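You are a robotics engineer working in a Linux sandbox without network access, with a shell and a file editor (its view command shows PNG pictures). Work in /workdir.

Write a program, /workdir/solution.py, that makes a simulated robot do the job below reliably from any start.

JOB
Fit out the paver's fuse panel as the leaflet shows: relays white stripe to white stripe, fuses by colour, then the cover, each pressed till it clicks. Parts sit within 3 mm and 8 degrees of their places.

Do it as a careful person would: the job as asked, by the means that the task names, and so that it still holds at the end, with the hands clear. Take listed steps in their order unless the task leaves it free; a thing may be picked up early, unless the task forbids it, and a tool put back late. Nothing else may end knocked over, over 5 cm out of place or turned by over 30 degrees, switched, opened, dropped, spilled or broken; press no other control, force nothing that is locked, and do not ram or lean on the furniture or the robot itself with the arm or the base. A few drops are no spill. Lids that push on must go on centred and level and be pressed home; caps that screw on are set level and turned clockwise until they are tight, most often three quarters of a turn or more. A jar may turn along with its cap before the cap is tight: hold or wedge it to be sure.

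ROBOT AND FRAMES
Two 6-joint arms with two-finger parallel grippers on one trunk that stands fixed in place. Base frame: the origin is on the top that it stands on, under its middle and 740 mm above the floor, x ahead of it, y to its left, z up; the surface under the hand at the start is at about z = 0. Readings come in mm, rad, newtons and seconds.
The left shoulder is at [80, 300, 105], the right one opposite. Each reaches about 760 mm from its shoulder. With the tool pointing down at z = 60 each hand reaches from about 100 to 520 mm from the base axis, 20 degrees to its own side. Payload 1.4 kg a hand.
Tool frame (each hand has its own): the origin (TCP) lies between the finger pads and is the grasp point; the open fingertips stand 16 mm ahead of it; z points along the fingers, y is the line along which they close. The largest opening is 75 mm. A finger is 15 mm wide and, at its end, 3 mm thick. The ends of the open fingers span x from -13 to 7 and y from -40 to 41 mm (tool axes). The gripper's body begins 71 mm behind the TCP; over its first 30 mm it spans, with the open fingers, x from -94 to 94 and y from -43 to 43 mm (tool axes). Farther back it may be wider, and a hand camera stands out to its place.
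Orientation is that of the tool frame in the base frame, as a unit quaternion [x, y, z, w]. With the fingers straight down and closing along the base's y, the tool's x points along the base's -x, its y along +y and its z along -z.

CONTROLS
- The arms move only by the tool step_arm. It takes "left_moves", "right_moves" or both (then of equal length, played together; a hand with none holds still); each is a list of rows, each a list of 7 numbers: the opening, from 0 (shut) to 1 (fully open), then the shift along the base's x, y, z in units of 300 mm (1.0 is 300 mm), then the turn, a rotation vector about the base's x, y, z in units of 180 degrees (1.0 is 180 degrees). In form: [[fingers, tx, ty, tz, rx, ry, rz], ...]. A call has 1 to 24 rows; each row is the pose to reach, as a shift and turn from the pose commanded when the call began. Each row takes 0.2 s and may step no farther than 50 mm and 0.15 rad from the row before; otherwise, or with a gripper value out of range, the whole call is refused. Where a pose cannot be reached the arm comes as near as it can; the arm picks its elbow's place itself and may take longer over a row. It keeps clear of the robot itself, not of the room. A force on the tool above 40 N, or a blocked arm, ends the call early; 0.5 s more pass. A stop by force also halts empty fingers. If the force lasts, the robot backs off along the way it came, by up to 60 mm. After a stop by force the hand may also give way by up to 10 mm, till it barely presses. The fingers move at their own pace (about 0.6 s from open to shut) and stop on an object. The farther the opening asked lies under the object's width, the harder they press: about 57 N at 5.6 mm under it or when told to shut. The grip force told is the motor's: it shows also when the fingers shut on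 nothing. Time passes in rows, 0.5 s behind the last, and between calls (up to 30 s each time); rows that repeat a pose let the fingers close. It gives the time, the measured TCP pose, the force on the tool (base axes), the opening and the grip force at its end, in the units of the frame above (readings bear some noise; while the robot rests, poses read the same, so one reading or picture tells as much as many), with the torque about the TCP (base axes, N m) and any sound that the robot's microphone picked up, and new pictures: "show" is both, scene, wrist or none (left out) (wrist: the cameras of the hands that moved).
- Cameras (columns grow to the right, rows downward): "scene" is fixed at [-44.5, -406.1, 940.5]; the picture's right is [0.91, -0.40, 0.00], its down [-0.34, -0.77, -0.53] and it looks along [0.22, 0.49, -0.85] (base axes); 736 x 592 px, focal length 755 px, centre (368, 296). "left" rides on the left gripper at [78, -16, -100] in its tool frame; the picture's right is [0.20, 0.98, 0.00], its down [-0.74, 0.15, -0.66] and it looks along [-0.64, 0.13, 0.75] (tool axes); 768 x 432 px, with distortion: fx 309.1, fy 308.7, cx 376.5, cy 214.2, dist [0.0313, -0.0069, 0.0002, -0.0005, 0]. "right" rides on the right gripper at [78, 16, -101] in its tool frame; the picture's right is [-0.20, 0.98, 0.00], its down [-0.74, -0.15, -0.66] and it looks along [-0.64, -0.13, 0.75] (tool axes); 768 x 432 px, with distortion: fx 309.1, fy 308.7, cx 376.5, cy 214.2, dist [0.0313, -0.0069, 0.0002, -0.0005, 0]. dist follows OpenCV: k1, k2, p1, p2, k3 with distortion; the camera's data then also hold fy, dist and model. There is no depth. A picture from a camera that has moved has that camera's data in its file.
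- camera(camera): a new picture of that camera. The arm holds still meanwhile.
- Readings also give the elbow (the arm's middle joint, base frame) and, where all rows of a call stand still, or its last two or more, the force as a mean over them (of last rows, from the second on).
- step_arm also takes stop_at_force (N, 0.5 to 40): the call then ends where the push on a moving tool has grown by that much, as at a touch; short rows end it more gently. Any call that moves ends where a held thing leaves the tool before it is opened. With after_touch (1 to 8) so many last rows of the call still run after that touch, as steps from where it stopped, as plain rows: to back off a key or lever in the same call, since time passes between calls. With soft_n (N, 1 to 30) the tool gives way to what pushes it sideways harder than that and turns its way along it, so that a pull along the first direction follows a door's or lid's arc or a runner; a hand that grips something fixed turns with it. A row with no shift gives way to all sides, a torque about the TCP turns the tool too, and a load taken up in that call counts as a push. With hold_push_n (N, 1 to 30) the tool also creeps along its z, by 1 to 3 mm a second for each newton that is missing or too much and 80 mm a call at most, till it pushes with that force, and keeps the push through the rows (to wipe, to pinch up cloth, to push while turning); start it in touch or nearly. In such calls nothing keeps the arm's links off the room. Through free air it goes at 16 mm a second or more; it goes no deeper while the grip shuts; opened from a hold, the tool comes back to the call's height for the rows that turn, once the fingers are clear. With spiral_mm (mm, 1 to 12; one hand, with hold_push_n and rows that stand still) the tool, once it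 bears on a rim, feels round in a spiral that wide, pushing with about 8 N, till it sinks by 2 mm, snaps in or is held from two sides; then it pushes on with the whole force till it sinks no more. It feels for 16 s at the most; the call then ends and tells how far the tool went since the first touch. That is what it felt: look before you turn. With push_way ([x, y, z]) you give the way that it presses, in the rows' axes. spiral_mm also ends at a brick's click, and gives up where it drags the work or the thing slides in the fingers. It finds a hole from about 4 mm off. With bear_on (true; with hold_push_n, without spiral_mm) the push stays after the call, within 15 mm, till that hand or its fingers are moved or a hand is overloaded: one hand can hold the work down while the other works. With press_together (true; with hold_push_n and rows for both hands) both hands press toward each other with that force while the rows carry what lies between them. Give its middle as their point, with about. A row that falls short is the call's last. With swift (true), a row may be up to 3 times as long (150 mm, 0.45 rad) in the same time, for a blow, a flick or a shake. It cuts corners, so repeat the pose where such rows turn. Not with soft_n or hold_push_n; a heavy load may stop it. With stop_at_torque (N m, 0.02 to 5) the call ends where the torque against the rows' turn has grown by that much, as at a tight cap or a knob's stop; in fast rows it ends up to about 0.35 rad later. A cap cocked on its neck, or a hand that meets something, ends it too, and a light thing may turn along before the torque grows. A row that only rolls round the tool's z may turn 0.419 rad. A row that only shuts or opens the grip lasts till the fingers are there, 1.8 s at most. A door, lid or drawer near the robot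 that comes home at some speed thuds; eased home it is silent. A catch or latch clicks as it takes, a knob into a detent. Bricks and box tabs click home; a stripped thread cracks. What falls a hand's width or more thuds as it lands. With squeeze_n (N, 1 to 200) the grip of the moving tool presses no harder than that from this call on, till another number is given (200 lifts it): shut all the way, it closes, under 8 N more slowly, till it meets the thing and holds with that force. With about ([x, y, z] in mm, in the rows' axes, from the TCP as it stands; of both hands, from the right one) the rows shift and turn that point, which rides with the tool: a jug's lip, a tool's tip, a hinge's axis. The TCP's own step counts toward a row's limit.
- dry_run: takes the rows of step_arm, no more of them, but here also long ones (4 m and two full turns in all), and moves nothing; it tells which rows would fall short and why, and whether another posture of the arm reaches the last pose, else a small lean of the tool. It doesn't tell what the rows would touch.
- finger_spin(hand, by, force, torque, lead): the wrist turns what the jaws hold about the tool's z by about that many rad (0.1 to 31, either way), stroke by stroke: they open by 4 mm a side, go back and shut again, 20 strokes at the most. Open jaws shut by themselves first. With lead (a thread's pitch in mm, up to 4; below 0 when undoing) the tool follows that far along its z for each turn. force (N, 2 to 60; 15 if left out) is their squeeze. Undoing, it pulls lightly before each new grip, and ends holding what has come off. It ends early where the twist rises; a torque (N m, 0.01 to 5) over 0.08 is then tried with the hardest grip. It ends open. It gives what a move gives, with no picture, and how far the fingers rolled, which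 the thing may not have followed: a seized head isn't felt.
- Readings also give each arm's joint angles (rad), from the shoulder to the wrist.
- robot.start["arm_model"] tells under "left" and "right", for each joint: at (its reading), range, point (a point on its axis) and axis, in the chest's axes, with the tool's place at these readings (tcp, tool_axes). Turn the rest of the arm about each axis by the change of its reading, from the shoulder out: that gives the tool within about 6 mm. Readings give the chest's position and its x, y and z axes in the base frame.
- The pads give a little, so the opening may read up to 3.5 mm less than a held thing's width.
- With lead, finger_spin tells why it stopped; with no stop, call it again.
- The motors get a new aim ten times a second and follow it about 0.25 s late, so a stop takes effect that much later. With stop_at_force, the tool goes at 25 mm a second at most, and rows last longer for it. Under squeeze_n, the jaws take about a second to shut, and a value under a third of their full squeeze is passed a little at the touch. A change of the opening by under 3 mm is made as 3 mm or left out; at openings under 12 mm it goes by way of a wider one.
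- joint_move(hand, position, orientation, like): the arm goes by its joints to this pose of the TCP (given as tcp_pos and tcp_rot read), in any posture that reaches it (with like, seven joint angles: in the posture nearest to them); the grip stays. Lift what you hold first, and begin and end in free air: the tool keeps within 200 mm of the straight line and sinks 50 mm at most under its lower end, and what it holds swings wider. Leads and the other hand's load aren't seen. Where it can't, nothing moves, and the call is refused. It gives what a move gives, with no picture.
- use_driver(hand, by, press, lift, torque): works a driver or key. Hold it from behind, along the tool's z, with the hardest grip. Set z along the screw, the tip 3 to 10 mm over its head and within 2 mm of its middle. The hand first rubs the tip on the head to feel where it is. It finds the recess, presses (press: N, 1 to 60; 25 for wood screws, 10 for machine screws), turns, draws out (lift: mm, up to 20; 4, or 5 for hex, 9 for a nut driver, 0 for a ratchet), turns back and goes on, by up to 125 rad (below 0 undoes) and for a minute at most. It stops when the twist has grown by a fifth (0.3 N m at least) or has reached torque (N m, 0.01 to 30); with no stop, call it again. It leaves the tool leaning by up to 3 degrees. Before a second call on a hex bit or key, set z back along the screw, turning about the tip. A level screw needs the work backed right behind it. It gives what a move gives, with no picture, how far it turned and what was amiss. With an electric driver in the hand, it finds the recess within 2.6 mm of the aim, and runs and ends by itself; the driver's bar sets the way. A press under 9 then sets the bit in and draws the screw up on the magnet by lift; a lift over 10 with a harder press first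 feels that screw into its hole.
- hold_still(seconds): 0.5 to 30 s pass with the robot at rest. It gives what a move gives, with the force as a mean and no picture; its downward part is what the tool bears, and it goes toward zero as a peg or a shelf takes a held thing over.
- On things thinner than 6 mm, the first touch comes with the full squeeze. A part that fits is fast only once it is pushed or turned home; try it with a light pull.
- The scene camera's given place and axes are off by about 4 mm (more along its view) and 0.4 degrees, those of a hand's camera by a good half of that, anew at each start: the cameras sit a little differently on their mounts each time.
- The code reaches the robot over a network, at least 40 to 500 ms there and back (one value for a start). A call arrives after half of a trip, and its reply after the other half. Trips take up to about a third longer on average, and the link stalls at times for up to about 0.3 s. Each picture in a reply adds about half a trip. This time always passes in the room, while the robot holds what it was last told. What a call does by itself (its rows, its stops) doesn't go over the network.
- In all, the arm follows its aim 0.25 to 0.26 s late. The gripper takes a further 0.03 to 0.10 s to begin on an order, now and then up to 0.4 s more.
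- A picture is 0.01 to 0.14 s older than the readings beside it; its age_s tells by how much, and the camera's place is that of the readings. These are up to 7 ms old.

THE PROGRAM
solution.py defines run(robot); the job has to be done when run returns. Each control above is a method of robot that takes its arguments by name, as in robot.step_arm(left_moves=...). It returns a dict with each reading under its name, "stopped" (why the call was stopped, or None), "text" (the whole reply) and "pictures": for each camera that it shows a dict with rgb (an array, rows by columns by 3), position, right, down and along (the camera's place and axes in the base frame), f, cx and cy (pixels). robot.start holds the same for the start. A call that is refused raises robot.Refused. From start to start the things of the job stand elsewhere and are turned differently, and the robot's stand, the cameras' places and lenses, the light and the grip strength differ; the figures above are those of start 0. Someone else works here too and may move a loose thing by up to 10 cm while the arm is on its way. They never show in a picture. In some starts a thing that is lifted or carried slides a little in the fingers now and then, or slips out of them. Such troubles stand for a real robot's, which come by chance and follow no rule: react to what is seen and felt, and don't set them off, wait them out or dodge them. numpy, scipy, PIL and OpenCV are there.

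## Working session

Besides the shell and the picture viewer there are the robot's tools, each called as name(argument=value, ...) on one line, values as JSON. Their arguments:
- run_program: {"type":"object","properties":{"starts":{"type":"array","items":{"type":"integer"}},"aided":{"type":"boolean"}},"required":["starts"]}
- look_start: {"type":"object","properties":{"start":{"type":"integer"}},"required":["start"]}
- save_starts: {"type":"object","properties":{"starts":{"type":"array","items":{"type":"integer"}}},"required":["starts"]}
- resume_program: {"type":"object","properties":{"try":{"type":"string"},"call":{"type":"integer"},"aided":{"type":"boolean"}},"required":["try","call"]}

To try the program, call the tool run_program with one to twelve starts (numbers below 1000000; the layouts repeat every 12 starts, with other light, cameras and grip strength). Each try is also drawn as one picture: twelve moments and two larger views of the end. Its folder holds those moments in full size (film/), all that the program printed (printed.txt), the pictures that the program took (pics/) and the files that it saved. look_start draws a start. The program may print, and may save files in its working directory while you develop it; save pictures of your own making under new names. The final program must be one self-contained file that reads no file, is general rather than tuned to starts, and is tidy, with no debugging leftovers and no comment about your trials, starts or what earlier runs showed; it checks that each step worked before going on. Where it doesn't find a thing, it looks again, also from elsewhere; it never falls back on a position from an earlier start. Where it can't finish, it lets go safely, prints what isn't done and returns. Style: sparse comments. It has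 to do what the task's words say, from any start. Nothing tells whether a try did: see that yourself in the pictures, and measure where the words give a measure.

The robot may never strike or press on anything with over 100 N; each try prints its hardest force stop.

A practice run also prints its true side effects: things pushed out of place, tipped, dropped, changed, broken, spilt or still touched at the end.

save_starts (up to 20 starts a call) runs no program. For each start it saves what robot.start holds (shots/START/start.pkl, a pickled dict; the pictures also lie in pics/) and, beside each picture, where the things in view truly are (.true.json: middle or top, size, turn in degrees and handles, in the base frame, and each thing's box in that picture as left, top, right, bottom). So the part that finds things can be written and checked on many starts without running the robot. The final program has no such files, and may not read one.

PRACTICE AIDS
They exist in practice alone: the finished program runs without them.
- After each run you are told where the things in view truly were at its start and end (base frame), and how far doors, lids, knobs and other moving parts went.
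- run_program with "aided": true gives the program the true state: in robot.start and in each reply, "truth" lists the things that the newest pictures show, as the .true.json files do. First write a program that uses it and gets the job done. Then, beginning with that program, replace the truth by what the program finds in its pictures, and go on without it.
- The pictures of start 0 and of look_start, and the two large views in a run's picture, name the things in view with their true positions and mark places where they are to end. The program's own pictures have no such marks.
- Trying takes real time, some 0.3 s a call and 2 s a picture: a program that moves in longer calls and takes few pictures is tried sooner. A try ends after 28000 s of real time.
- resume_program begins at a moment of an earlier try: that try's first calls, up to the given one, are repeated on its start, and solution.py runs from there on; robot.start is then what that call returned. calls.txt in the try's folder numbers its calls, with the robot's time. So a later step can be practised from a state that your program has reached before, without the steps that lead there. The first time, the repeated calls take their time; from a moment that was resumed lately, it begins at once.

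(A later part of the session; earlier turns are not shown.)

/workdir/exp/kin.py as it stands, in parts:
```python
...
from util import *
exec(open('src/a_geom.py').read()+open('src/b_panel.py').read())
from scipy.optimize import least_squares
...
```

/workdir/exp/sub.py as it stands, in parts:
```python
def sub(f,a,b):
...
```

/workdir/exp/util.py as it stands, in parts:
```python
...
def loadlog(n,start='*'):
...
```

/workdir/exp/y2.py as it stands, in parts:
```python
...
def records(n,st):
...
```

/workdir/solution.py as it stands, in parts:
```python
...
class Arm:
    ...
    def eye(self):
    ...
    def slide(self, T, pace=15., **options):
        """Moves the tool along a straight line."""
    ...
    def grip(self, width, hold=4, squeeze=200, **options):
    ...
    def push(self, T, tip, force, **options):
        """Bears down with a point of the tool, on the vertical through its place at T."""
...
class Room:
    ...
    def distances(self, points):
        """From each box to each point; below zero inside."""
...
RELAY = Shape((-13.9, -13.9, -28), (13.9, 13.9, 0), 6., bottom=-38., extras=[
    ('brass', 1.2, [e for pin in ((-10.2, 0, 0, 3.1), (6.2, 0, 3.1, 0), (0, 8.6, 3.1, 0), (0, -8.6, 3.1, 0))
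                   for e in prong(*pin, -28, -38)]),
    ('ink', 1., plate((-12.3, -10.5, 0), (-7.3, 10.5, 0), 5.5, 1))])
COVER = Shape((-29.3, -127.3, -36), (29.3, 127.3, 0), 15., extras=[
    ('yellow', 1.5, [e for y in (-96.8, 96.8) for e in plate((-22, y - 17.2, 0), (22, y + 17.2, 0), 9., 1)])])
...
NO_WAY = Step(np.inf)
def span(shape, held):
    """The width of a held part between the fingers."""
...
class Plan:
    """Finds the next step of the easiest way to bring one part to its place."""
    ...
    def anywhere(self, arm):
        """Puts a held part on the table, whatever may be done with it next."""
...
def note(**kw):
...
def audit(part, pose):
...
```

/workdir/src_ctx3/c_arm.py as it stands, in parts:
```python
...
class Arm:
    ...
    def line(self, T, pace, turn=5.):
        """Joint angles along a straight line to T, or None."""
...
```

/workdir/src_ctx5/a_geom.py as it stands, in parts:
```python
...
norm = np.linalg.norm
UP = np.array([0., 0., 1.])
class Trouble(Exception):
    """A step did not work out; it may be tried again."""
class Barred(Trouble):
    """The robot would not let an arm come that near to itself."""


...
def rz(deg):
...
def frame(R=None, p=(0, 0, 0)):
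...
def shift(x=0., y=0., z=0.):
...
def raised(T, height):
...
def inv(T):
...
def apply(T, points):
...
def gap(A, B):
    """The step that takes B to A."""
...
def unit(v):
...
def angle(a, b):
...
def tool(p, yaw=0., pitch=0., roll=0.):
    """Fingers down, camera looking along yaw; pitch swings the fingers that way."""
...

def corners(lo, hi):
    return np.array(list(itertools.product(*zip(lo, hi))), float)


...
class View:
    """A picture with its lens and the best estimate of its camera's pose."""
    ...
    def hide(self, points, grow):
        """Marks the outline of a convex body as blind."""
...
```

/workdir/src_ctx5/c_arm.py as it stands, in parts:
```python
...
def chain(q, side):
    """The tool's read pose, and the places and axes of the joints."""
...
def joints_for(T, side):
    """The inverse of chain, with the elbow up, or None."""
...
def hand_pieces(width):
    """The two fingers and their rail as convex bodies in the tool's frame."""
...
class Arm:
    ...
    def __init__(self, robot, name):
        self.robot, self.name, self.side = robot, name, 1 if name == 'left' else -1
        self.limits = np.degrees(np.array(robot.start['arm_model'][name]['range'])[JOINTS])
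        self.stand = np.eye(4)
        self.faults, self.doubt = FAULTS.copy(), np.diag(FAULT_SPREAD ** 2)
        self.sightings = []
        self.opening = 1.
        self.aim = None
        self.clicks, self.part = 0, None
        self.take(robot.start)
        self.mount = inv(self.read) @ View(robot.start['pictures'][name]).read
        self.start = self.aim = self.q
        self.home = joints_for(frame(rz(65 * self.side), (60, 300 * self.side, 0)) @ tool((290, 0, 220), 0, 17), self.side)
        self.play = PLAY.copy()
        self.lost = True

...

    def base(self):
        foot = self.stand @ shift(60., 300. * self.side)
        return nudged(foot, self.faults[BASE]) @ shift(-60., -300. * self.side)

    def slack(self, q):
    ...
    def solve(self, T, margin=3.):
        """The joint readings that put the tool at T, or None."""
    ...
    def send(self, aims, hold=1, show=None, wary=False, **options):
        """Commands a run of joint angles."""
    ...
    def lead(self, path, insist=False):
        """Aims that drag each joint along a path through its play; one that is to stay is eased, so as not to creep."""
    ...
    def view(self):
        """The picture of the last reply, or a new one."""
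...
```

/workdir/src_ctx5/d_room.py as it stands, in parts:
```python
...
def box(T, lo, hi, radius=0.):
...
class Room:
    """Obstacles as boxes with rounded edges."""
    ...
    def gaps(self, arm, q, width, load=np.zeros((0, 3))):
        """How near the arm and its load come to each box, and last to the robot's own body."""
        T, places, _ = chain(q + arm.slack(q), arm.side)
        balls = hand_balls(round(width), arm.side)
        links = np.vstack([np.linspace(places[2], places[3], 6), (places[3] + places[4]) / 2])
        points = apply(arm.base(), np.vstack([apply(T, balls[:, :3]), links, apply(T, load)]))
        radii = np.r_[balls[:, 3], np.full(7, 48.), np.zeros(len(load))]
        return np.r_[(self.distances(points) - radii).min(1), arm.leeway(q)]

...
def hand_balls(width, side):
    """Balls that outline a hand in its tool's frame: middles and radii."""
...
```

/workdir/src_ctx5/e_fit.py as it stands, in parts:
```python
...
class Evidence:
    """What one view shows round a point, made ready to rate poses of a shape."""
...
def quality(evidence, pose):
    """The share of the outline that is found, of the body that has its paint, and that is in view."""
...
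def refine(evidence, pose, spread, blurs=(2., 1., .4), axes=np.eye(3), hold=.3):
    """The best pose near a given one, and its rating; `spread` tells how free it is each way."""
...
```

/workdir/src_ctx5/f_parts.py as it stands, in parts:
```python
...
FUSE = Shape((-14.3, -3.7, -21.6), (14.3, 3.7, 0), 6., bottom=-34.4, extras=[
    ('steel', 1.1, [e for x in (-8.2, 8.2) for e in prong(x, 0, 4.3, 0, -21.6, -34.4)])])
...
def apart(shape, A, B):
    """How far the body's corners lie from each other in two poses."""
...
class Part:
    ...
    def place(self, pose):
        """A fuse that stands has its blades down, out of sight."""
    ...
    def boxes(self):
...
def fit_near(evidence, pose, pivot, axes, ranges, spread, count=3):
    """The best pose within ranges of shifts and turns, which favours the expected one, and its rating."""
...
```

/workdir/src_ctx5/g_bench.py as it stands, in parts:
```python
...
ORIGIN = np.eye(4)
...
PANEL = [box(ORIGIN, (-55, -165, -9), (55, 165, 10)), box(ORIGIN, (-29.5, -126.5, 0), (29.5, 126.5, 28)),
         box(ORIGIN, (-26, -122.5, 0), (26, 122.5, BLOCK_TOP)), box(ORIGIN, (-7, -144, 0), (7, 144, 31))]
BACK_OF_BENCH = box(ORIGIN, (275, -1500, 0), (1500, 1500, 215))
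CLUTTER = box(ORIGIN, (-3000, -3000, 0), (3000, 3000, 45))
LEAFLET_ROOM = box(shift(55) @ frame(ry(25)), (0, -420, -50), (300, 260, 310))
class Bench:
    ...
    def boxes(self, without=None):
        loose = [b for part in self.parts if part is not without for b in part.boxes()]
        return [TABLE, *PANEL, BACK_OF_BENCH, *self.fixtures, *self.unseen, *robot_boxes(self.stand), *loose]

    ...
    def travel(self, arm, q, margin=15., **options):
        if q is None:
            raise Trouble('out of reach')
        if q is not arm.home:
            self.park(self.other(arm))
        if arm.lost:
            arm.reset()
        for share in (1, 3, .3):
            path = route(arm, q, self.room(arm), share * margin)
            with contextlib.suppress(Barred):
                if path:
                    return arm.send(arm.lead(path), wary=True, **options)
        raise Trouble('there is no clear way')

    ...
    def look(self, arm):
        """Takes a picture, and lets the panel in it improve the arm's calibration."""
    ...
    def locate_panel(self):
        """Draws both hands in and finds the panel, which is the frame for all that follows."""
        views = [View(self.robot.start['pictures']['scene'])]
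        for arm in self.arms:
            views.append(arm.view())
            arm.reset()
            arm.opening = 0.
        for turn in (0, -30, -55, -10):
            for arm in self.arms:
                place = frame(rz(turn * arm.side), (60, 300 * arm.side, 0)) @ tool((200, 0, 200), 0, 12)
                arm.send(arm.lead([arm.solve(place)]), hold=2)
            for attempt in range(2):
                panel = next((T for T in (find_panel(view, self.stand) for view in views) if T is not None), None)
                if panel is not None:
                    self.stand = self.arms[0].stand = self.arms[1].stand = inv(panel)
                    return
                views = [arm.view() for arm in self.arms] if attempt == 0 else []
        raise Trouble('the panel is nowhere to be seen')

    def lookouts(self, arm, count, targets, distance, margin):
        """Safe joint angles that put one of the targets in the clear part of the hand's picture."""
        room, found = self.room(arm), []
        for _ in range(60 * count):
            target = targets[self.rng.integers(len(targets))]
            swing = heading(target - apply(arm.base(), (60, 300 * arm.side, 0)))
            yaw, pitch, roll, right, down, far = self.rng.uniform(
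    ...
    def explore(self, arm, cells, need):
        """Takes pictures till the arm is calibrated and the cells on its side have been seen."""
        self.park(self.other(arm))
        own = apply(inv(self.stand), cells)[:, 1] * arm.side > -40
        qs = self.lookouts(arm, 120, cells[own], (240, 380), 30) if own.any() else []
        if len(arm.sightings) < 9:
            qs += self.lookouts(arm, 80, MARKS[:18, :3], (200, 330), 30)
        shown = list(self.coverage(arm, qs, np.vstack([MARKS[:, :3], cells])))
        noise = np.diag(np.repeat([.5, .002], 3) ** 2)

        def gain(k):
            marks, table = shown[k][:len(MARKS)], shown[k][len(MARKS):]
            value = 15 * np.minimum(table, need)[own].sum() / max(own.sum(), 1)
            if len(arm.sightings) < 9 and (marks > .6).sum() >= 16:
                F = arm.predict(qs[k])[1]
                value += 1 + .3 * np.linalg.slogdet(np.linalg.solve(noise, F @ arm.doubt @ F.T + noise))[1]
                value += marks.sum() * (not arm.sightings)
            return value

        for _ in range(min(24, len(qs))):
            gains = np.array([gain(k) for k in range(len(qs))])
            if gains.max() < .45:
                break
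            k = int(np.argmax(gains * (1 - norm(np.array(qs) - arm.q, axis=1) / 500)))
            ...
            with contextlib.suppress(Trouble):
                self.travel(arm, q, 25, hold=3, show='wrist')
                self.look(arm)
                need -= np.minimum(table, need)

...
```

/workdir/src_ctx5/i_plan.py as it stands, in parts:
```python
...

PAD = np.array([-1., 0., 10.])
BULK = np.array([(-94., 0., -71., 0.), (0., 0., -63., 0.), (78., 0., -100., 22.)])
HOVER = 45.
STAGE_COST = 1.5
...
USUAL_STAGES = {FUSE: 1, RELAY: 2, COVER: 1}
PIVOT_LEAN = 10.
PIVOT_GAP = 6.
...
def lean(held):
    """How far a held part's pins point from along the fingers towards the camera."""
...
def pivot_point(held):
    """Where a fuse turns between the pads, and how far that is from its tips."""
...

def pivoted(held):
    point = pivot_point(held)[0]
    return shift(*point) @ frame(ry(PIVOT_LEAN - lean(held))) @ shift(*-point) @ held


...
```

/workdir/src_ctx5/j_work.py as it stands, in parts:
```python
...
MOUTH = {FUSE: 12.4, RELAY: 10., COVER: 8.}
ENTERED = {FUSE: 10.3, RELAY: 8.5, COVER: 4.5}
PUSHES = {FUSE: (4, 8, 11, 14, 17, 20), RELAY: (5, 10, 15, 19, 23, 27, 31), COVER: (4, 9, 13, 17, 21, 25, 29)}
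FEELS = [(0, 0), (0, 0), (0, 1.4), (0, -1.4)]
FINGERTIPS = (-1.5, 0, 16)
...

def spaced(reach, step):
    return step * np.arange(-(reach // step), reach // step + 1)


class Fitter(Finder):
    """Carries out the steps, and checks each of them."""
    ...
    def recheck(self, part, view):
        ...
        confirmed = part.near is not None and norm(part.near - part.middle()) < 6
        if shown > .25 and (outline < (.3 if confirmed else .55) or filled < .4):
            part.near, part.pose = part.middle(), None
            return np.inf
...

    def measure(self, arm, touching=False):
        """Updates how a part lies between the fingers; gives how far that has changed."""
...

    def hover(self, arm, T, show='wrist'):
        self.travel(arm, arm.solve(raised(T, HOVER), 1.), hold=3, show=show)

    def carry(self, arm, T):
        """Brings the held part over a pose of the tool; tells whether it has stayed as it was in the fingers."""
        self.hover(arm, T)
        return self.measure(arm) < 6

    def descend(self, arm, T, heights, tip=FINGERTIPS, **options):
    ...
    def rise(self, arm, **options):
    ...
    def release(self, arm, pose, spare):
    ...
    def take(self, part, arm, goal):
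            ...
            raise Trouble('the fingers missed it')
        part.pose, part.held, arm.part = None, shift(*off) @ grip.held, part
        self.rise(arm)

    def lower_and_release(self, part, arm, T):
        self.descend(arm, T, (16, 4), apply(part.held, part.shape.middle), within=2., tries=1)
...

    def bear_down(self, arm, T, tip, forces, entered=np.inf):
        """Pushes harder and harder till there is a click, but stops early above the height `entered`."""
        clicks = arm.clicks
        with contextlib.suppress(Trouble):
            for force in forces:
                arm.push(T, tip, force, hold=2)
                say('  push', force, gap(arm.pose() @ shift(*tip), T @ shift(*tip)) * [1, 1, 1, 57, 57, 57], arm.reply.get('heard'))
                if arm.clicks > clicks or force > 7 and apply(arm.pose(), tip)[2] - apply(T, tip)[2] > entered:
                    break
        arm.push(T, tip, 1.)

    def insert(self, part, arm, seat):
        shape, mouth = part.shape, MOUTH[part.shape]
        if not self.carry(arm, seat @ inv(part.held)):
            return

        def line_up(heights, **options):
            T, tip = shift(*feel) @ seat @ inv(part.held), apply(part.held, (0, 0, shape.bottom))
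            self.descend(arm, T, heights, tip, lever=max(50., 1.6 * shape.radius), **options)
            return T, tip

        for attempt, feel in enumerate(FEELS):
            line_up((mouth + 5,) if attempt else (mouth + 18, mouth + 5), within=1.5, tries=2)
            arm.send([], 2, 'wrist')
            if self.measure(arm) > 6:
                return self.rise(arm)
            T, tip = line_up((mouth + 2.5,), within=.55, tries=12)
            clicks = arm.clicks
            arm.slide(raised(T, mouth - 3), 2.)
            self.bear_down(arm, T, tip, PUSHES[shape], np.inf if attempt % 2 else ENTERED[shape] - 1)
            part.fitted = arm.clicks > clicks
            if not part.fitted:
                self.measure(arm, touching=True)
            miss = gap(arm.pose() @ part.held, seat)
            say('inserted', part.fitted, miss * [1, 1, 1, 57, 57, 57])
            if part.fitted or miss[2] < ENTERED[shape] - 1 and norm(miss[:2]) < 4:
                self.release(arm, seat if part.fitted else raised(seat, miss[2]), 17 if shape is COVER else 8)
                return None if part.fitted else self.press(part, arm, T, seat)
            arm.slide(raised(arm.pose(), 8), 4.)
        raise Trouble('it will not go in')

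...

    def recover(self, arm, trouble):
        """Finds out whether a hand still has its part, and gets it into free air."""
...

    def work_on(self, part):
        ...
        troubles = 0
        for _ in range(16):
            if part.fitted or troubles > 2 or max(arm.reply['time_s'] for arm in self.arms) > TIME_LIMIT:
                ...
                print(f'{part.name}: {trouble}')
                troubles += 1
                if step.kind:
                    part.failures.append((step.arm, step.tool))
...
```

```bash
cd /workdir && cat exp/sub.py && cat > /tmp/p1.py <<'E'
exec(open('/workdir/exp/sub.py').read())
sub('src/d_room.py',"""        T, places, _ = chain(q + arm.slack(q), arm.side)
        balls = hand_balls(round(width), arm.side)
        links = np.vstack([np.linspace(places[2], places[3], 6), (places[3] + places[4]) / 2])
        points = apply(arm.base(), np.vstack([apply(T, balls[:, :3]), links, apply(T, load)]))
        radii = np.r_[balls[:, 3], np.full(7, 48.), np.zeros(len(load))]
""","""        T, places, axes = chain(q + arm.slack(q), arm.side)
        balls = hand_balls(round(width), arm.side)
        motor = places[4] + 62 * arm.side * axes[4]
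        links = np.vstack([np.linspace(places[2], places[3], 6), (places[3] + places[4]) / 2, motor])
        points = apply(arm.base(), np.vstack([apply(T, balls[:, :3]), links, apply(T, load)]))
        radii = np.r_[balls[:, 3], np.full(len(links), 48.), np.zeros(len(load))]
""")
sub('src/c_arm.py',"""        self.start = self.aim = self.q
        self.home = joints_for(frame(rz(65 * self.side), (60, 300 * self.side, 0)) @ tool((290, 0, 220), 0, 17), self.side)
""","""        self.start = self.home = self.aim = self.q
""")
sub('src/c_arm.py',"""    def base(self):
""","""    def posture(self, swing, out, height, pitch):
        \"\"\"Joint angles for a hand that is swung outward round its shoulder.\"\"\"
        return joints_for(frame(rz(swing * self.side), (60, 300 * self.side, 0)) @ tool((out, 0, height), 0, pitch), self.side)

    def base(self):
""")
sub('src/g_bench.py',"""BACK_OF_BENCH = box(ORIGIN, (275, -1500, 0), (1500, 1500, 215))
""","""BACK_OF_BENCH = [box(ORIGIN, (275, -1500, 0), (1500, 1500, 215)), box(ORIGIN, (412, -1500, 0), (1500, 1500, 1500))]
""")
sub('src/g_bench.py',"*PANEL, BACK_OF_BENCH,","*PANEL, *BACK_OF_BENCH,")
sub('src/g_bench.py',"""                place = frame(rz(turn * arm.side), (60, 300 * arm.side, 0)) @ tool((200, 0, 200), 0, 12)
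                arm.send(arm.lead([arm.solve(place)]), hold=2)
""","""                arm.send(arm.lead([arm.posture(turn, 200, 205, 12)]), hold=2)
""")
sub('src/g_bench.py',"""                    self.stand = self.arms[0].stand = self.arms[1].stand = inv(panel)
                    return
                views = [arm.view() for arm in self.arms] if attempt == 0 else []
        raise Trouble('the panel is nowhere to be seen')
""","""                    self.stand = self.arms[0].stand = self.arms[1].stand = inv(panel)
                    return self.choose_homes()
                views = [arm.view() for arm in self.arms] if attempt == 0 else []
        raise Trouble('the panel is nowhere to be seen')

    def choose_homes(self):
        room = Room(self.boxes())
        for arm in self.arms:
            homes = [arm.posture(65, out, height, 17) for out, height in ((290, 220), (240, 270), (190, 280))]
            arm.home = max(homes, key=lambda q: min(room.gaps(arm, q, 40).min(), 40))
""")
sub('src/i_plan.py',"""def pivoted(held):
    point = pivot_point(held)[0]
""","""def pivoted(held):
    \"\"\"The fuse creeps outward as it swings, so that its head all but stays in place.\"\"\"
    point = (held[:3, 3] + PINCH) / 2
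""")
sub('src/i_plan.py',"""PAD = np.array([-1., 0., 10.])
""","""PAD = np.array([-1., 0., 10.])
PINCH = np.array([-2., 0., 11.7])
""")
sub('src/i_plan.py',"PIVOT_LEAN = 10.","PIVOT_LEAN = 14.")
E
python3 /tmp/p1.py && cat >> src/f_parts.py <<'E'


def sight_axes(evidence, hand, held):
    """Across the line of sight to a held part, nearly along the fingers' closing, and along that line."""
    along = unit(apply(hand @ held, evidence[0].shape.middle) - evidence[0].view.pose[:3, 3])
    across = unit(np.cross(hand[:3, 1], along))
    return np.c_[across, np.cross(along, across), along]


def fit_held(evidence, hand, held, pinch, trust):
    """How a part lies in the fingers now. One picture tells its distance badly, so that is only trusted in part."""
    shape, pose, point = evidence[0].shape, hand @ held, apply(inv(held), pinch)
    turn = min(6., 200 / shape.radius)
    near, far = (fit_near(evidence, pose, point, hand[:3, :3], [shifts, [0], shifts, [0], spaced(swing * turn, turn), [0]],
                          (1.5, .5, 1.5, .7, turn / 1.5, .7), count)
                 for shifts, swing, count in ((spaced(6, 2), 2, 3), (spaced(12, 3), 20 if shape is FUSE else 6, 6)))
    fit = far[0] if far[1] > 1.06 * near[1] else near[0]
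    along = sight_axes(evidence, hand, inv(hand) @ fit)[:, 2]
    depth = (apply(fit, point) - apply(pose, point)) @ along
    return inv(hand) @ shift(*-along * (1 - trust) * np.clip(depth, -5, 5)) @ fit, quality(evidence, fit)[0]


def track_held(evidence, hand, held):
    """The same for a part that should not have moved."""
    fit, _ = refine(evidence, hand @ held, (1.5, .5, .25, .5, 1.2, .5), (1.5, .7, .3), sight_axes(evidence, hand, held), 2.5)
    return inv(hand) @ fit, quality(evidence, fit)[0]
E
python3 - <<'E'
exec(open('/workdir/exp/sub.py').read())
sub('src/j_work.py',"""def spaced(reach, step):
    return step * np.arange(-(reach // step), reach // step + 1)


""","")
sub('src/a_geom.py',"""def corners(lo, hi):""","""def spaced(reach, step):
    return step * np.arange(-(reach // step), reach // step + 1)


def corners(lo, hi):""")
E
cat > exp/y4.py <<'E'
exec(open('/workdir/exp/y2.py').read())
def logview(log,i):
    d=log[i]; c=[c for c in d['pics'] if c!='scene'][0]; p=d['pics'][c]
    v=View(dict(p,rgb=cv2.imdecode(p['rgb'],1)[:,:,::-1])); v.pose=d['notes'].get('pose'); return v
say=lambda *a:None
for st in map(int,sys.argv[1:]):
    log=loadlog(19,st); R=records(19,st); held=None; last=None; mode=None
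    for r in R:
        hand=r['hand']; v=logview(log,r['i']); v.hide(apply(hand,hand_pieces(0)[2]),2)
        fresh=last is None or not np.allclose(last['est'],r['before'])
        piv=abs(lean(r['before'])-10)<.01
        if piv: held=pivoted(held)
        elif fresh: held=r['before']
        ev=[Evidence(v,FUSE,r['name'].split()[0],apply(hand@held,FUSE.middle),40)]
        before=held
        if fresh:
            if abs(held[1,2])>.9: held=r['est']; last=r; continue
            held,q=fit_held(ev,hand,held,PINCH,.25 if piv else .5); kind='pivot' if piv else 'take '
        else: held,q=track_held(ev,hand,held); kind='track'
        m=(0,0,FUSE.bottom/2); ray=unit(r['c']-r['eye']); side=unit(np.cross((0,1,0),ray)); e=apply(held,m)-r['c']; o=apply(r['est'],m)-r['c']
        tilt=angle((hand@held)[:3,2],UP)
        print(st,r['i'],r['name'][:5],kind,'lean %4.0f'%lean(held),'tilt %.0f/%s'%(tilt,r['t']['tilt']),'depth %5.1f side %4.1f y %4.1f (old %5.1f %4.1f) change %.1f q %.2f'%(e@ray,e@side,e[1],o@ray,o@side,apart(FUSE,before,held),q),flush=True)
        last=r
E
export OMP_NUM_THREADS=1 OPENBLAS_NUM_THREADS=1; (python3 exp/y4.py 36 37 38 39 40 > /tmp/a.txt & python3 exp/y4.py 42 43 44 45 46 47 > /tmp/b.txt; wait); cat /tmp/a.txt /tmp/b.txt | grep -v take
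```

```text
def sub(f,a,b):
    f='/workdir/src/'+f if '/' not in f else f
    s=open(f).read(); assert s.count(a)==1,(f,s.count(a),a); open(f,'w').write(s.replace(a,b))
36 116 yello pivot lean   24 tilt 21/22 depth   0.6 side  0.7 y  0.5 (old  -1.3  0.7) change 3.6 q 0.95
36 118 yello track lean   23 tilt 0/2 depth   0.6 side -0.1 y -0.3 (old   0.4 -0.1) change 0.5 q 0.93
36 123 yello track lean   23 tilt 0/2 depth   1.5 side  0.2 y  0.6 (old   1.3  0.2) change 0.0 q 0.92
36 189 green pivot lean   16 tilt 14/14 depth  -0.4 side -0.3 y  0.2 (old  -1.0 -0.3) change 0.7 q 0.90
36 191 green track lean   15 tilt 0/1 depth   0.5 side -0.4 y -0.2 (old   0.3 -0.4) change 0.2 q 0.78
36 195 green track lean   15 tilt 0/2 depth  -0.2 side  0.0 y -0.1 (old  -0.4  0.0) change 0.1 q 0.66
36 223 blue  track lean   15 tilt 1/1 depth   0.8 side  0.4 y  0.7 (old   0.4  0.5) change 0.5 q 0.74
37 126 yello pivot lean   11 tilt 9/8 depth   0.1 side  1.3 y  0.3 (old  -0.0  1.3) change 2.4 q 0.97
37 128 yello track lean   10 tilt 0/1 depth   0.3 side -0.8 y -0.5 (old   1.4 -0.7) change 0.3 q 0.69
37 131 yello track lean   10 tilt 1/1 depth   0.1 side  0.6 y -0.3 (old   0.9  0.7) change 0.1 q 0.73
37 177 green pivot lean   14 tilt 12/14 depth  -0.5 side -0.3 y  0.0 (old  -0.6 -0.3) change 0.6 q 0.85
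37 179 green track lean   15 tilt 2/3 depth  -0.9 side -0.5 y  0.3 (old  -0.6 -0.5) change 0.4 q 0.80
37 185 green track lean   16 tilt 1/1 depth   0.1 side  1.1 y -0.3 (old   1.3  1.1) change 0.4 q 0.68
37 222 blue  pivot lean   10 tilt 8/7 depth   1.7 side  0.7 y  0.4 (old   1.8  0.6) change 2.0 q 0.96
37 224 blue  track lean    9 tilt 0/0 depth   1.8 side -0.8 y -0.2 (old   2.8 -0.8) change 0.4 q 0.71
37 227 blue  track lean   10 tilt 1/0 depth   2.2 side  0.4 y  0.0 (old   3.2  0.4) change 0.3 q 0.68
38 102 yello track lean   73 tilt 90/88 depth  -0.1 side  0.2 y -0.4 (old  -0.6  0.1) change 0.1 q 0.71
38 123 yello pivot lean   16 tilt 14/14 depth   0.2 side  0.2 y  0.2 (old  -0.5  0.2) change 1.0 q 0.78
38 125 yello track lean   16 tilt 1/1 depth   0.1 side  0.3 y  0.1 (old   0.1  0.3) change 0.3 q 0.90
38 129 yello track lean   16 tilt 0/1 depth   0.2 side  0.8 y  0.0 (old   0.5  0.8) change 0.1 q 0.86
38 171 green pivot lean   15 tilt 13/14 depth  -0.5 side -0.3 y -0.1 (old   1.4 -0.4) change 2.8 q 0.81
38 173 green track lean   15 tilt 1/2 depth  -0.6 side -0.3 y -0.1 (old  -1.1 -0.3) change 0.4 q 0.81
38 178 green track lean   15 tilt 0/1 depth  -0.6 side  0.2 y  0.0 (old  -0.7  0.2) change 0.2 q 0.70
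39 123 yello pivot lean   13 tilt 9/9 depth   1.0 side  0.1 y -0.4 (old  -0.8  0.1) change 2.4 q 0.99
39 125 yello track lean   12 tilt 1/1 depth   1.3 side  0.6 y -0.2 (old   1.8  0.6) change 0.3 q 0.78
39 129 yello track lean   13 tilt 1/1 depth   1.6 side -0.0 y  0.3 (old   2.3  0.1) change 0.2 q 0.83
39 136 yello track lean   12 tilt 1/0 depth   1.4 side  0.1 y  0.4 (old   1.8  0.1) change 0.2 q 0.63
39 140 yello track lean   12 tilt 1/1 depth   2.0 side  0.5 y -0.1 (old   2.7  0.5) change 0.1 q 0.80
39 190 green pivot lean   21 tilt 17/21 depth   0.4 side  0.4 y  0.2 (old  -0.2  0.4) change 2.6 q 0.89
39 192 green track lean   22 tilt 2/4 depth  -0.1 side  0.5 y -0.1 (old  -0.4  0.5) change 0.4 q 0.77
39 195 green track lean   23 tilt 0/1 depth   0.2 side  0.4 y -0.2 (old   0.5  0.5) change 0.2 q 0.71
39 281 blue  pivot lean   15 tilt 13/11 depth   1.5 side -0.5 y  0.1 (old   2.7 -0.5) change 0.9 q 0.90
39 283 blue  track lean   14 tilt 1/1 depth   1.7 side  0.5 y  0.2 (old   3.0  0.5) change 0.4 q 0.74
39 287 blue  track lean   14 tilt 0/0 depth   1.6 side  0.2 y -0.2 (old   2.3  0.3) change 0.3 q 0.67
40 166 yello pivot lean   17 tilt 14/13 depth   0.3 side  0.6 y  0.7 (old   1.4  0.6) change 1.0 q 0.98
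40 168 yello track lean   16 tilt 1/0 depth   0.8 side  0.0 y  0.7 (old   1.1  0.1) change 0.3 q 0.84
40 171 yello track lean   16 tilt 0/1 depth   0.7 side -0.2 y  0.3 (old   0.5 -0.3) change 0.3 q 0.83
40 243 green pivot lean   55 tilt 54/53 depth   1.0 side  0.5 y  0.2 (old   1.3  0.6) change 14.3 q 1.05
40 245 green track lean   55 tilt 42/41 depth   1.0 side  0.1 y  0.3 (old   3.0  0.1) change 0.2 q 1.10
40 252 green pivot lean    6 tilt 4/4 depth   0.4 side  0.1 y  0.5 (old   0.9  0.1) change 2.6 q 0.98
40 254 green track lean    6 tilt 1/1 depth   1.4 side -0.3 y  0.7 (old   1.0 -0.3) change 0.1 q 0.81
40 257 green track lean    8 tilt 2/0 depth   0.8 side  0.3 y  0.3 (old  -0.3 -2.5) change 0.6 q 0.60
40 266 green track lean    7 tilt 11/10 depth   1.1 side -0.1 y  1.3 (old  -2.6 -0.7) change 0.6 q 0.55
40 270 green track lean    8 tilt 4/3 depth   0.9 side  0.3 y  0.8 (old   2.1 -2.7) change 0.6 q 0.57
40 273 green track lean    6 tilt 9/9 depth  -0.1 side  0.8 y  0.3 (old  -2.2  0.8) change 0.6 q 0.82
40 277 green track lean    7 tilt 2/1 depth   1.1 side  0.6 y  1.1 (old  -1.3 -2.0) change 0.3 q 0.56
40 288 green track lean    9 tilt 12/10 depth   0.5 side  1.3 y  1.4 (old  -3.0  1.3) change 0.4 q 0.65
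40 291 green track lean    8 tilt 1/2 depth   0.3 side  0.2 y  0.3 (old   0.3  0.3) change 0.4 q 0.62
40 333 blue  pivot lean   98 tilt 97/89 depth  -2.9 side -0.3 y -0.5 (old   1.5  0.4) change 29.7 q 0.84
40 335 blue  track lean   96 tilt 48/42 depth  -3.4 side  1.9 y -0.1 (old   1.1  1.5) change 1.3 q 0.78
40 346 blue  pivot lean   20 tilt 16/16 depth   1.1 side  1.0 y  0.5 (old   3.2  1.0) change 2.1 q 0.92
40 348 blue  track lean   19 tilt 2/1 depth   0.4 side  0.6 y  0.7 (old   1.5  0.6) change 0.2 q 0.70
40 352 blue  track lean   19 tilt 0/1 depth   1.2 side -0.0 y  0.4 (old   9.2  1.5) change 0.4 q 0.59
40 357 blue  track lean   19 tilt 24/23 depth  -0.5 side  1.2 y -0.1 (old   2.7  1.2) change 0.4 q 0.84
40 361 blue  track lean   19 tilt 3/2 depth   0.3 side -0.0 y  0.1 (old   2.0  0.1) change 0.2 q 0.69
40 365 blue  track lean   18 tilt 1/0 depth   0.8 side  0.4 y  0.5 (old   1.0  0.1) change 0.3 q 0.63
42 125 yello pivot lean   21 tilt 18/20 depth   0.3 side  0.8 y  0.7 (old  -0.6  0.8) change 2.9 q 0.88
42 127 yello track lean   21 tilt 1/3 depth   0.4 side  0.6 y -0.7 (old   0.8  0.6) change 0.1 q 0.91
42 130 yello track lean   21 tilt 0/2 depth   0.4 side  0.3 y -0.0 (old   0.5  0.3) change 0.1 q 0.97
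42 160 green pivot lean   18 tilt 15/15 depth  -0.8 side  0.4 y  0.1 (old  -1.1  0.3) change 1.7 q 0.87
42 162 green track lean   16 tilt 1/1 depth  -0.4 side  0.6 y -0.7 (old  -0.5  0.6) change 0.4 q 0.73
42 165 green track lean   17 tilt 1/2 depth  -0.3 side  0.6 y -0.2 (old  -0.5  0.6) change 0.2 q 0.72
42 223 blue  pivot lean   19 tilt 16/15 depth  -0.2 side -0.0 y  0.4 (old   1.4 -0.1) change 1.2 q 0.92
42 225 blue  track lean   16 tilt 2/1 depth  -0.2 side -0.0 y -0.1 (old   0.6 -0.1) change 0.6 q 0.79
42 228 blue  track lean   17 tilt 1/1 depth  -0.4 side  1.1 y -0.6 (old  -2.2  1.1) change 0.6 q 0.76
43 139 yello pivot lean   16 tilt 13/13 depth  -0.3 side  1.3 y -0.3 (old   0.2  1.3) change 1.2 q 0.87
43 141 yello track lean   15 tilt 1/1 depth   0.4 side  0.5 y  0.4 (old   1.6  0.4) change 0.5 q 0.89
43 145 yello track lean   15 tilt 1/1 depth  -0.3 side -0.1 y -0.0 (old   0.3 -0.1) change 0.2 q 0.88
43 179 green pivot lean   16 tilt 14/14 depth  -0.4 side  0.6 y  0.3 (old   0.1  0.6) change 0.7 q 0.88
43 181 green track lean   15 tilt 1/0 depth  -0.5 side  0.6 y -0.3 (old  -1.0  0.6) change 0.4 q 0.78
43 184 green track lean   16 tilt 1/1 depth  -0.3 side  0.0 y -0.1 (old  -0.1  0.0) change 0.2 q 0.68
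43 226 blue  pivot lean   12 tilt 10/11 depth  -0.1 side  0.6 y  0.2 (old   2.0  0.6) change 2.0 q 0.90
43 228 blue  track lean   13 tilt 1/2 depth  -0.4 side -0.0 y  0.1 (old   1.3 -0.1) change 0.3 q 0.78
43 234 blue  track lean   13 tilt 1/1 depth   0.0 side  0.6 y  1.0 (old   2.7  0.7) change 0.4 q 0.63
43 249 blue  track lean   13 tilt 1/1 depth   0.9 side -0.5 y  1.0 (old   3.8 -0.4) change 0.2 q 0.62
43 253 blue  track lean   13 tilt 1/1 depth  -0.4 side  0.1 y  0.6 (old   2.9  0.1) change 0.1 q 0.65
44 113 yello pivot lean   11 tilt 9/9 depth   0.2 side  0.7 y  0.3 (old  -2.6  0.7) change 1.0 q 0.92
44 115 yello track lean   11 tilt 1/2 depth   0.5 side -0.2 y -0.1 (old  -1.0 -0.2) change 0.3 q 0.91
44 119 yello track lean   10 tilt 0/1 depth   0.9 side  0.4 y  0.1 (old   0.0  0.3) change 0.2 q 0.86
44 172 green pivot lean    9 tilt 7/7 depth  -0.4 side  1.0 y  0.5 (old  -0.8  1.0) change 2.0 q 0.94
44 174 green track lean    8 tilt 0/0 depth  -0.2 side -0.1 y -0.1 (old  -1.3 -0.1) change 0.2 q 0.74
44 178 green track lean    8 tilt 1/1 depth  -0.2 side -0.4 y  0.5 (old  -1.2 -0.4) change 0.1 q 0.68
44 218 blue  pivot lean   13 tilt 11/9 depth   0.9 side  0.3 y  0.5 (old   2.9  0.3) change 1.2 q 0.85
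44 220 blue  track lean   12 tilt 0/1 depth   1.9 side  0.4 y  0.4 (old   3.7  0.5) change 0.5 q 0.71
44 224 blue  track lean   12 tilt 0/1 depth   2.2 side  0.1 y  0.4 (old   5.1  0.8) change 0.3 q 0.58
44 229 blue  track lean   12 tilt 30/31 depth   0.4 side  0.2 y  0.2 (old  14.3  0.9) change 0.4 q 0.46
44 231 blue  track lean   12 tilt 30/31 depth   0.5 side -0.1 y -0.1 (old  14.5  0.5) change 0.2 q 0.45
44 252 blue  track lean  -88 tilt 89/89 depth   3.8 side  0.8 y -0.5 (old   7.2  0.7) change 0.2 q 0.59
44 292 blue  pivot lean   14 tilt 12/10 depth   0.6 side -0.0 y  0.0 (old   2.4 -0.1) change 1.2 q 0.83
45 107 yello pivot lean   12 tilt 10/10 depth  -0.2 side  0.6 y  0.5 (old   0.0  0.6) change 1.0 q 0.96
45 109 yello track lean   12 tilt 1/1 depth   0.1 side  0.0 y -0.3 (old   2.1  0.1) change 0.2 q 0.80
45 113 yello track lean   11 tilt 0/1 depth   0.0 side  0.1 y  0.4 (old   2.9  0.2) change 0.1 q 0.79
45 126 yello track lean   11 tilt 0/1 depth   0.4 side  0.1 y  0.3 (old   3.7  0.3) change 0.2 q 0.72
45 130 yello track lean   11 tilt 1/0 depth  -0.3 side  0.7 y -0.1 (old   3.2  0.9) change 0.1 q 0.80
45 142 yello track lean   11 tilt 1/0 depth   0.4 side  0.1 y -0.0 (old   4.0  0.2) change 0.1 q 0.71
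45 188 yello pivot lean   13 tilt 11/12 depth  -1.6 side  0.7 y  0.7 (old  -1.7  0.6) change 1.7 q 0.94
45 190 yello track lean   13 tilt 1/2 depth  -1.2 side  0.8 y  0.2 (old   1.7  1.0) change 0.2 q 0.82
45 195 yello track lean   13 tilt 0/1 depth  -0.7 side  0.4 y  1.1 (old   2.6  0.6) change 0.2 q 0.83
45 344 green pivot lean   66 tilt 62/62 depth   1.0 side  0.1 y  0.1 (old   0.7  0.2) change 20.7 q 1.10
45 346 green track lean   65 tilt 42/42 depth   1.0 side -0.1 y  0.2 (old   1.0 -0.1) change 0.3 q 0.86
45 353 green pivot lean   12 tilt 7/7 depth   0.7 side  0.7 y  0.4 (old  -0.3  0.7) change 0.8 q 0.91
45 355 green track lean   11 tilt 2/2 depth   1.5 side -0.0 y -0.7 (old  -0.3 -0.0) change 0.2 q 0.70
45 362 green track lean   12 tilt 1/1 depth  -0.2 side  1.0 y  2.7 (old  -4.6  0.9) change 0.3 q 0.69
46 125 yello pivot lean    7 tilt 5/5 depth   0.8 side  1.6 y -0.3 (old  -0.3  1.6) change 2.2 q 0.95
46 127 yello track lean    7 tilt 1/0 depth   1.5 side  0.1 y -0.2 (old   2.2  0.1) change 0.2 q 0.66
46 131 yello track lean    6 tilt 1/1 depth   1.5 side  0.3 y  0.1 (old   3.2  0.3) change 0.3 q 0.70
46 168 green pivot lean   13 tilt 11/10 depth   0.1 side  0.2 y -0.2 (old  -0.9  0.2) change 0.8 q 0.86
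46 170 green track lean   12 tilt 1/1 depth   0.4 side  0.5 y -0.6 (old   0.2  0.5) change 0.5 q 0.69
46 175 green track lean   12 tilt 0/0 depth   0.3 side  0.1 y  0.3 (old  -0.1  0.6) change 0.5 q 0.58
46 208 blue  pivot lean   13 tilt 11/9 depth  -0.4 side  0.8 y  0.6 (old   2.3  0.8) change 1.0 q 0.82
46 210 blue  track lean   12 tilt 1/2 depth   1.1 side -0.0 y -0.6 (old   5.0  0.0) change 0.4 q 0.63
46 213 blue  track lean   12 tilt 1/1 depth   0.7 side  0.1 y -0.0 (old   5.1  0.2) change 0.4 q 0.57
46 224 blue  track lean   12 tilt 1/2 depth   1.0 side  0.5 y  0.7 (old   5.3  0.5) change 0.2 q 0.57
47 123 yello pivot lean   16 tilt 13/13 depth   0.6 side  0.9 y  0.0 (old  -1.7  0.8) change 1.1 q 0.87
47 125 yello track lean   15 tilt 2/1 depth   1.7 side -0.3 y -0.4 (old   0.8 -0.3) change 0.2 q 0.87
47 129 yello track lean   15 tilt 1/1 depth   1.1 side  0.8 y -0.4 (old   0.9  0.8) change 0.1 q 0.80
47 186 green track lean -120 tilt 91/88 depth   0.0 side  0.1 y -1.2 (old   2.7  0.1) change 0.3 q 1.03
47 244 green pivot lean   17 tilt 14/14 depth  -0.9 side  1.0 y  0.0 (old  -2.1  1.0) change 1.0 q 0.88
47 246 green track lean   16 tilt 1/1 depth   0.3 side -0.2 y -0.3 (old   0.1 -0.3) change 0.4 q 0.69
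47 249 green track lean   16 tilt 1/1 depth   0.7 side  0.2 y  0.2 (old   1.3  0.2) change 0.2 q 0.65
47 280 blue  pivot lean   13 tilt 11/9 depth   1.0 side  0.7 y -0.1 (old   0.8  0.7) change 0.5 q 0.90
47 282 blue  track lean   12 tilt 1/1 depth   2.0 side -0.2 y -0.6 (old   3.1 -0.2) change 0.3 q 0.67
47 285 blue  track lean   12 tilt 0/1 depth   1.2 side  0.6 y -0.4 (old   2.7  0.6) change 0.4 q 0.62
```

```bash
cd /workdir && awk -F'[][]' '$2>=353 && $2<=381' runs/019_start45/say.txt | grep -v "way round" | cut -c1-150; cat > /tmp/p2.py <<'E'
exec(open('/workdir/exp/sub.py').read())
s=open('src/j_work.py').read()
a=s.index("    def measure(self"); b=s.index("    def hover(self")
s=s[:a]+'''    def held_evidence(self, arm):
        part, view, hand = arm.part, copy.copy(self.look(arm)), arm.pose()
        view.blind = np.zeros_like(view.blind)
        view.hide(apply(hand, hand_pieces(0)[2]), 2)
        note(hand=hand, before=part.held)
        return [Evidence(view, part.shape, part.colour, apply(hand @ part.held, part.shape.middle), 40)]

    def measure(self, arm, trust):
        """Finds out how a part lies between the fingers."""
        part = arm.part
        if abs(part.held[1, 2]) > .9 and part.shape is FUSE:
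            part.held = shift(0, part.held[1, 2] * (arm.width + .7) / 2 - part.held[1, 3]) @ part.held
        elif not -4 < arm.width - span(part.shape, part.held) < 3:
            raise Trouble('it has slipped')
        held, found = fit_held(self.held_evidence(arm), arm.pose(), part.held, PINCH, trust)
        say('measure', part.name, apart(part.shape, part.held, held), 'lean %.0f' % lean(held), held[:3, 3].round(1), float(found), audit(part, arm.pose() @ held))
        note(fit=(part.name, arm.pose() @ held))
        if found < .35 or arm.width < 3.5:
            raise Trouble('it has slipped')
        part.held = held

    def unmoved(self, arm):
        """Whether the held part lies in the fingers as it did; if not, it is measured anew, off the dark panel."""
        part = arm.part
        held, found = track_held(self.held_evidence(arm), arm.pose(), part.held)
        say('track', part.name, apart(part.shape, part.held, held), 'lean %.0f' % lean(held), held[:3, 3].round(1), float(found), audit(part, arm.pose() @ held))
        note(fit=(part.name, arm.pose() @ held))
        if arm.width > 3.5 and found > .42 and apart(part.shape, part.held, held) < 1.3 + part.shape.radius / 100:
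            part.held = held
            return True
        if Room(PANEL).distances(arm.pose()[None, :3, 3] * (1, 1, 0)).min() < 0:
            arm.slide(raised(arm.pose(), max(0., 110 - arm.pose()[2, 3])), 10.)
            arm.slide(shift(-80) @ arm.pose(), hold=3)
        self.measure(arm, .7)
        return False

'''+s[b:]
open('src/j_work.py','w').write(s)
f='src/j_work.py'
sub(f,"        return self.measure(arm) < 6\n","        return self.unmoved(arm)\n")
sub(f,"""        part.pose, part.held, arm.part = None, shift(*off) @ grip.held, part
        self.rise(arm)
""","""        part.pose, part.held, arm.part = None, shift(*off) @ grip.held, part
        self.rise(arm, hold=3, show='wrist')
        self.measure(arm, .5)
""")
sub(f,"""hold=3, show='wrist')
            self.measure(arm)
""","""hold=3, show='wrist')
            self.measure(arm, .25)
""")
s=open(f).read()
a=s.index("    def bear_down(self"); b=s.index("    def recover(self")
s=s[:a]+'''    def bear_down(self, arm, T, tip, forces, entered=np.inf):
        """Pushes harder and harder till there is a click; gives the heights over T at the first touch and afterwards."""
        def miss():
            return apply(arm.pose(), tip) - apply(T, tip)

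        clicks, heights = arm.clicks, []
        with contextlib.suppress(Trouble):
            for force in forces:
                arm.push(T, tip, force, hold=2)
                say('  push', force, gap(arm.pose() @ shift(*tip), T @ shift(*tip)) * [1, 1, 1, 57, 57, 57], arm.reply.get('heard'))
                heights.append(miss()[2])
                blocked = len(heights) > 2 and heights[-1] > entered
                if arm.clicks > clicks or blocked or heights[-1] < -7 or norm(miss()[:2]) > 11:
                    break
        arm.push(T, tip, 1., hold=2)
        return (heights + [miss()[2]])[0], miss()[2]

    def insert(self, part, arm, seat):
        shape, mouth = part.shape, MOUTH[part.shape]
        if not self.carry(arm, seat @ inv(part.held)):
            return

        def line_up(heights, **options):
            T, tip = shift(*feel) @ seat @ inv(part.held), apply(part.held, (0, 0, shape.bottom))
            self.descend(arm, T, heights, tip, lever=max(50., 1.6 * shape.radius), **options)
            return T, tip

        for attempt, feel in enumerate(FEELS):
            line_up((mouth + 5,) if attempt else (mouth + 18, mouth + 5), within=1.5, tries=2)
            arm.send([], 2, 'wrist')
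            if not self.unmoved(arm):
                return
            T, tip = line_up((mouth + 2.5,), within=.55, tries=12)
            clicks = arm.clicks
            arm.slide(raised(T, mouth - 3), 2.)
            touch, height = self.bear_down(arm, T, tip, PUSHES[shape], ENTERED[shape] + 2.5 * (attempt % 2))
            part.fitted = arm.clicks > clicks
            say('inserted', part.fitted, float(touch), gap(arm.pose() @ part.held, seat) * [1, 1, 1, 57, 57, 57])
            if part.fitted or -7 < height < ENTERED[shape] - 1:
                self.release(arm, seat if part.fitted else raised(seat, max(height, 0)), 17 if shape is COVER else 8)
                return None if part.fitted else self.press(part, arm, T, seat)
            # Where the part met the panel tells its distance from the camera better than a picture does.
            sight = unit(apply(part.held, shape.middle) - arm.eye()[:3, 3])
            part.held = shift(*sight * np.clip(touch - mouth + .5, -3, 2)) @ part.held
            arm.slide(raised(arm.pose(), 8), 4.)
        raise Trouble('it will not go in')

    def press(self, part, arm, T, seat):
        """Presses a part that has entered its place home with the shut fingers."""
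        top, clicks = frame(T[:3, :3], seat[:3, 3]) @ shift(*-np.array(FINGERTIPS)), arm.clicks
        arm.grip(0)
        self.descend(arm, top, (MOUTH[part.shape] + 3,), within=.8, tries=6)
        arm.slide(raised(top, part.pose[2, 3] - seat[2, 3] - 1), 3.)
        self.bear_down(arm, top, FINGERTIPS, (4, 9, 14, 19, 23, 27, 30))
        part.fitted = arm.clicks > clicks
        say('pressed', part.fitted, gap(arm.pose(), top))
        self.rise(arm)
        if not part.fitted:
            raise Trouble('it did not click')
        part.pose = seat

    def put_away(self, arm):
        """Gets rid of a held part on a free spot, where it can be looked for."""
        part = arm.part
        for _ in range(3):
            step = Plan(self, part).anywhere(arm) if arm.part else NO_WAY
            if step.kind:
                part.failures.append((arm, step.tool))
                with contextlib.suppress(Trouble):
                    self.hover(arm, step.tool, None)
                    self.lower_and_release(part, arm, step.tool)

'''+s[b:]
open(f,'w').write(s)
sub(f,"ENTERED = {FUSE: 10.3, RELAY: 8.5, COVER: 4.5}","ENTERED = {FUSE: 7.8, RELAY: 7., COVER: 4.5}")
sub(f,"FUSE: (4, 8, 11, 14, 17, 20),","FUSE: (4, 8, 11, 14, 17, 20, 23, 26),")
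sub(f,"(outline < (.3 if confirmed else .55) or filled < .4):","outline * min(1., filled / .4) < (.25 if confirmed else .5):")
sub(f,"                troubles += 1\n","                troubles += .3 if isinstance(trouble, Barred) else 1\n")
sub(f,"for _ in range(16):","for _ in range(24):")
sub('src/g_bench.py',"raise Trouble('there is no clear way')","raise Barred('there is no clear way')")
sub('src/a_geom.py','"""The robot would not let an arm come that near to itself."""','"""A move was not begun, for want of room."""')
E
python3 /tmp/p2.py; cat > exp/o2.py <<'E'
ORDER = lambda relays, fuses: relays * 2 + fuses * 2 + relays + fuses
TIME_LIMIT = 1900.
E
python3 build.py dev exp/o2.py; python3 -m pyflakes solution.py 2>/dev/null | head
```

```text
[353] measure green fuse 1.07 lean 11 [-0.8 -0.3 11.5] [0.91 1.   1.  ] err [-0.8  0.3 -0.1] tilt 7/7
[353] == green fuse insert left 0.43 [  1. -50.  69.] tilt 11 t=551
[355] measure green fuse 1.16 lean 10 [-0.2 -0.3 10.7] [0.72 0.95 1.  ] err [-0.9  0.1  0.2] tilt 3/2
[358]   down 30.40 [ 1.99  1.45 -0.56  0.09 -0.06  0.37]
[361]   down 17.40 [ 2.58 -0.12 -1.03 -0.47  0.06  0.18]
[362] measure green fuse 2.78 lean 11 [ 1.1 -0.7  8.5] [0.73 0.95 1.02] err [2.3 3.9 3. ] tilt 0/1
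[373]   down 14.90 [ 1.07 -0.02  0.7  -0.48  0.16  0.13]
[375]   push 4 [ 0.93  2.79 10.46 -0.09  0.63  0.57] None
[376]   push 8 [ 0.75  2.85  7.5  -0.07  0.7   0.35] None
[377]   push 11 [0.17 2.95 5.52 0.02 0.73 0.02] None
[378]   push 14 [-0.17  3.05  4.26  0.02  0.74  0.05] None
[379]   push 17 [-1.04  3.86  2.5   0.03  0.9   0.05] None
[380]   push 20 [-0.97  3.74 -1.58  0.06  0.91 -0.14] snap
[381] inserted True [ 1.13  3.11  2.21 -0.4   0.58 -0.06]
2058 lines
```

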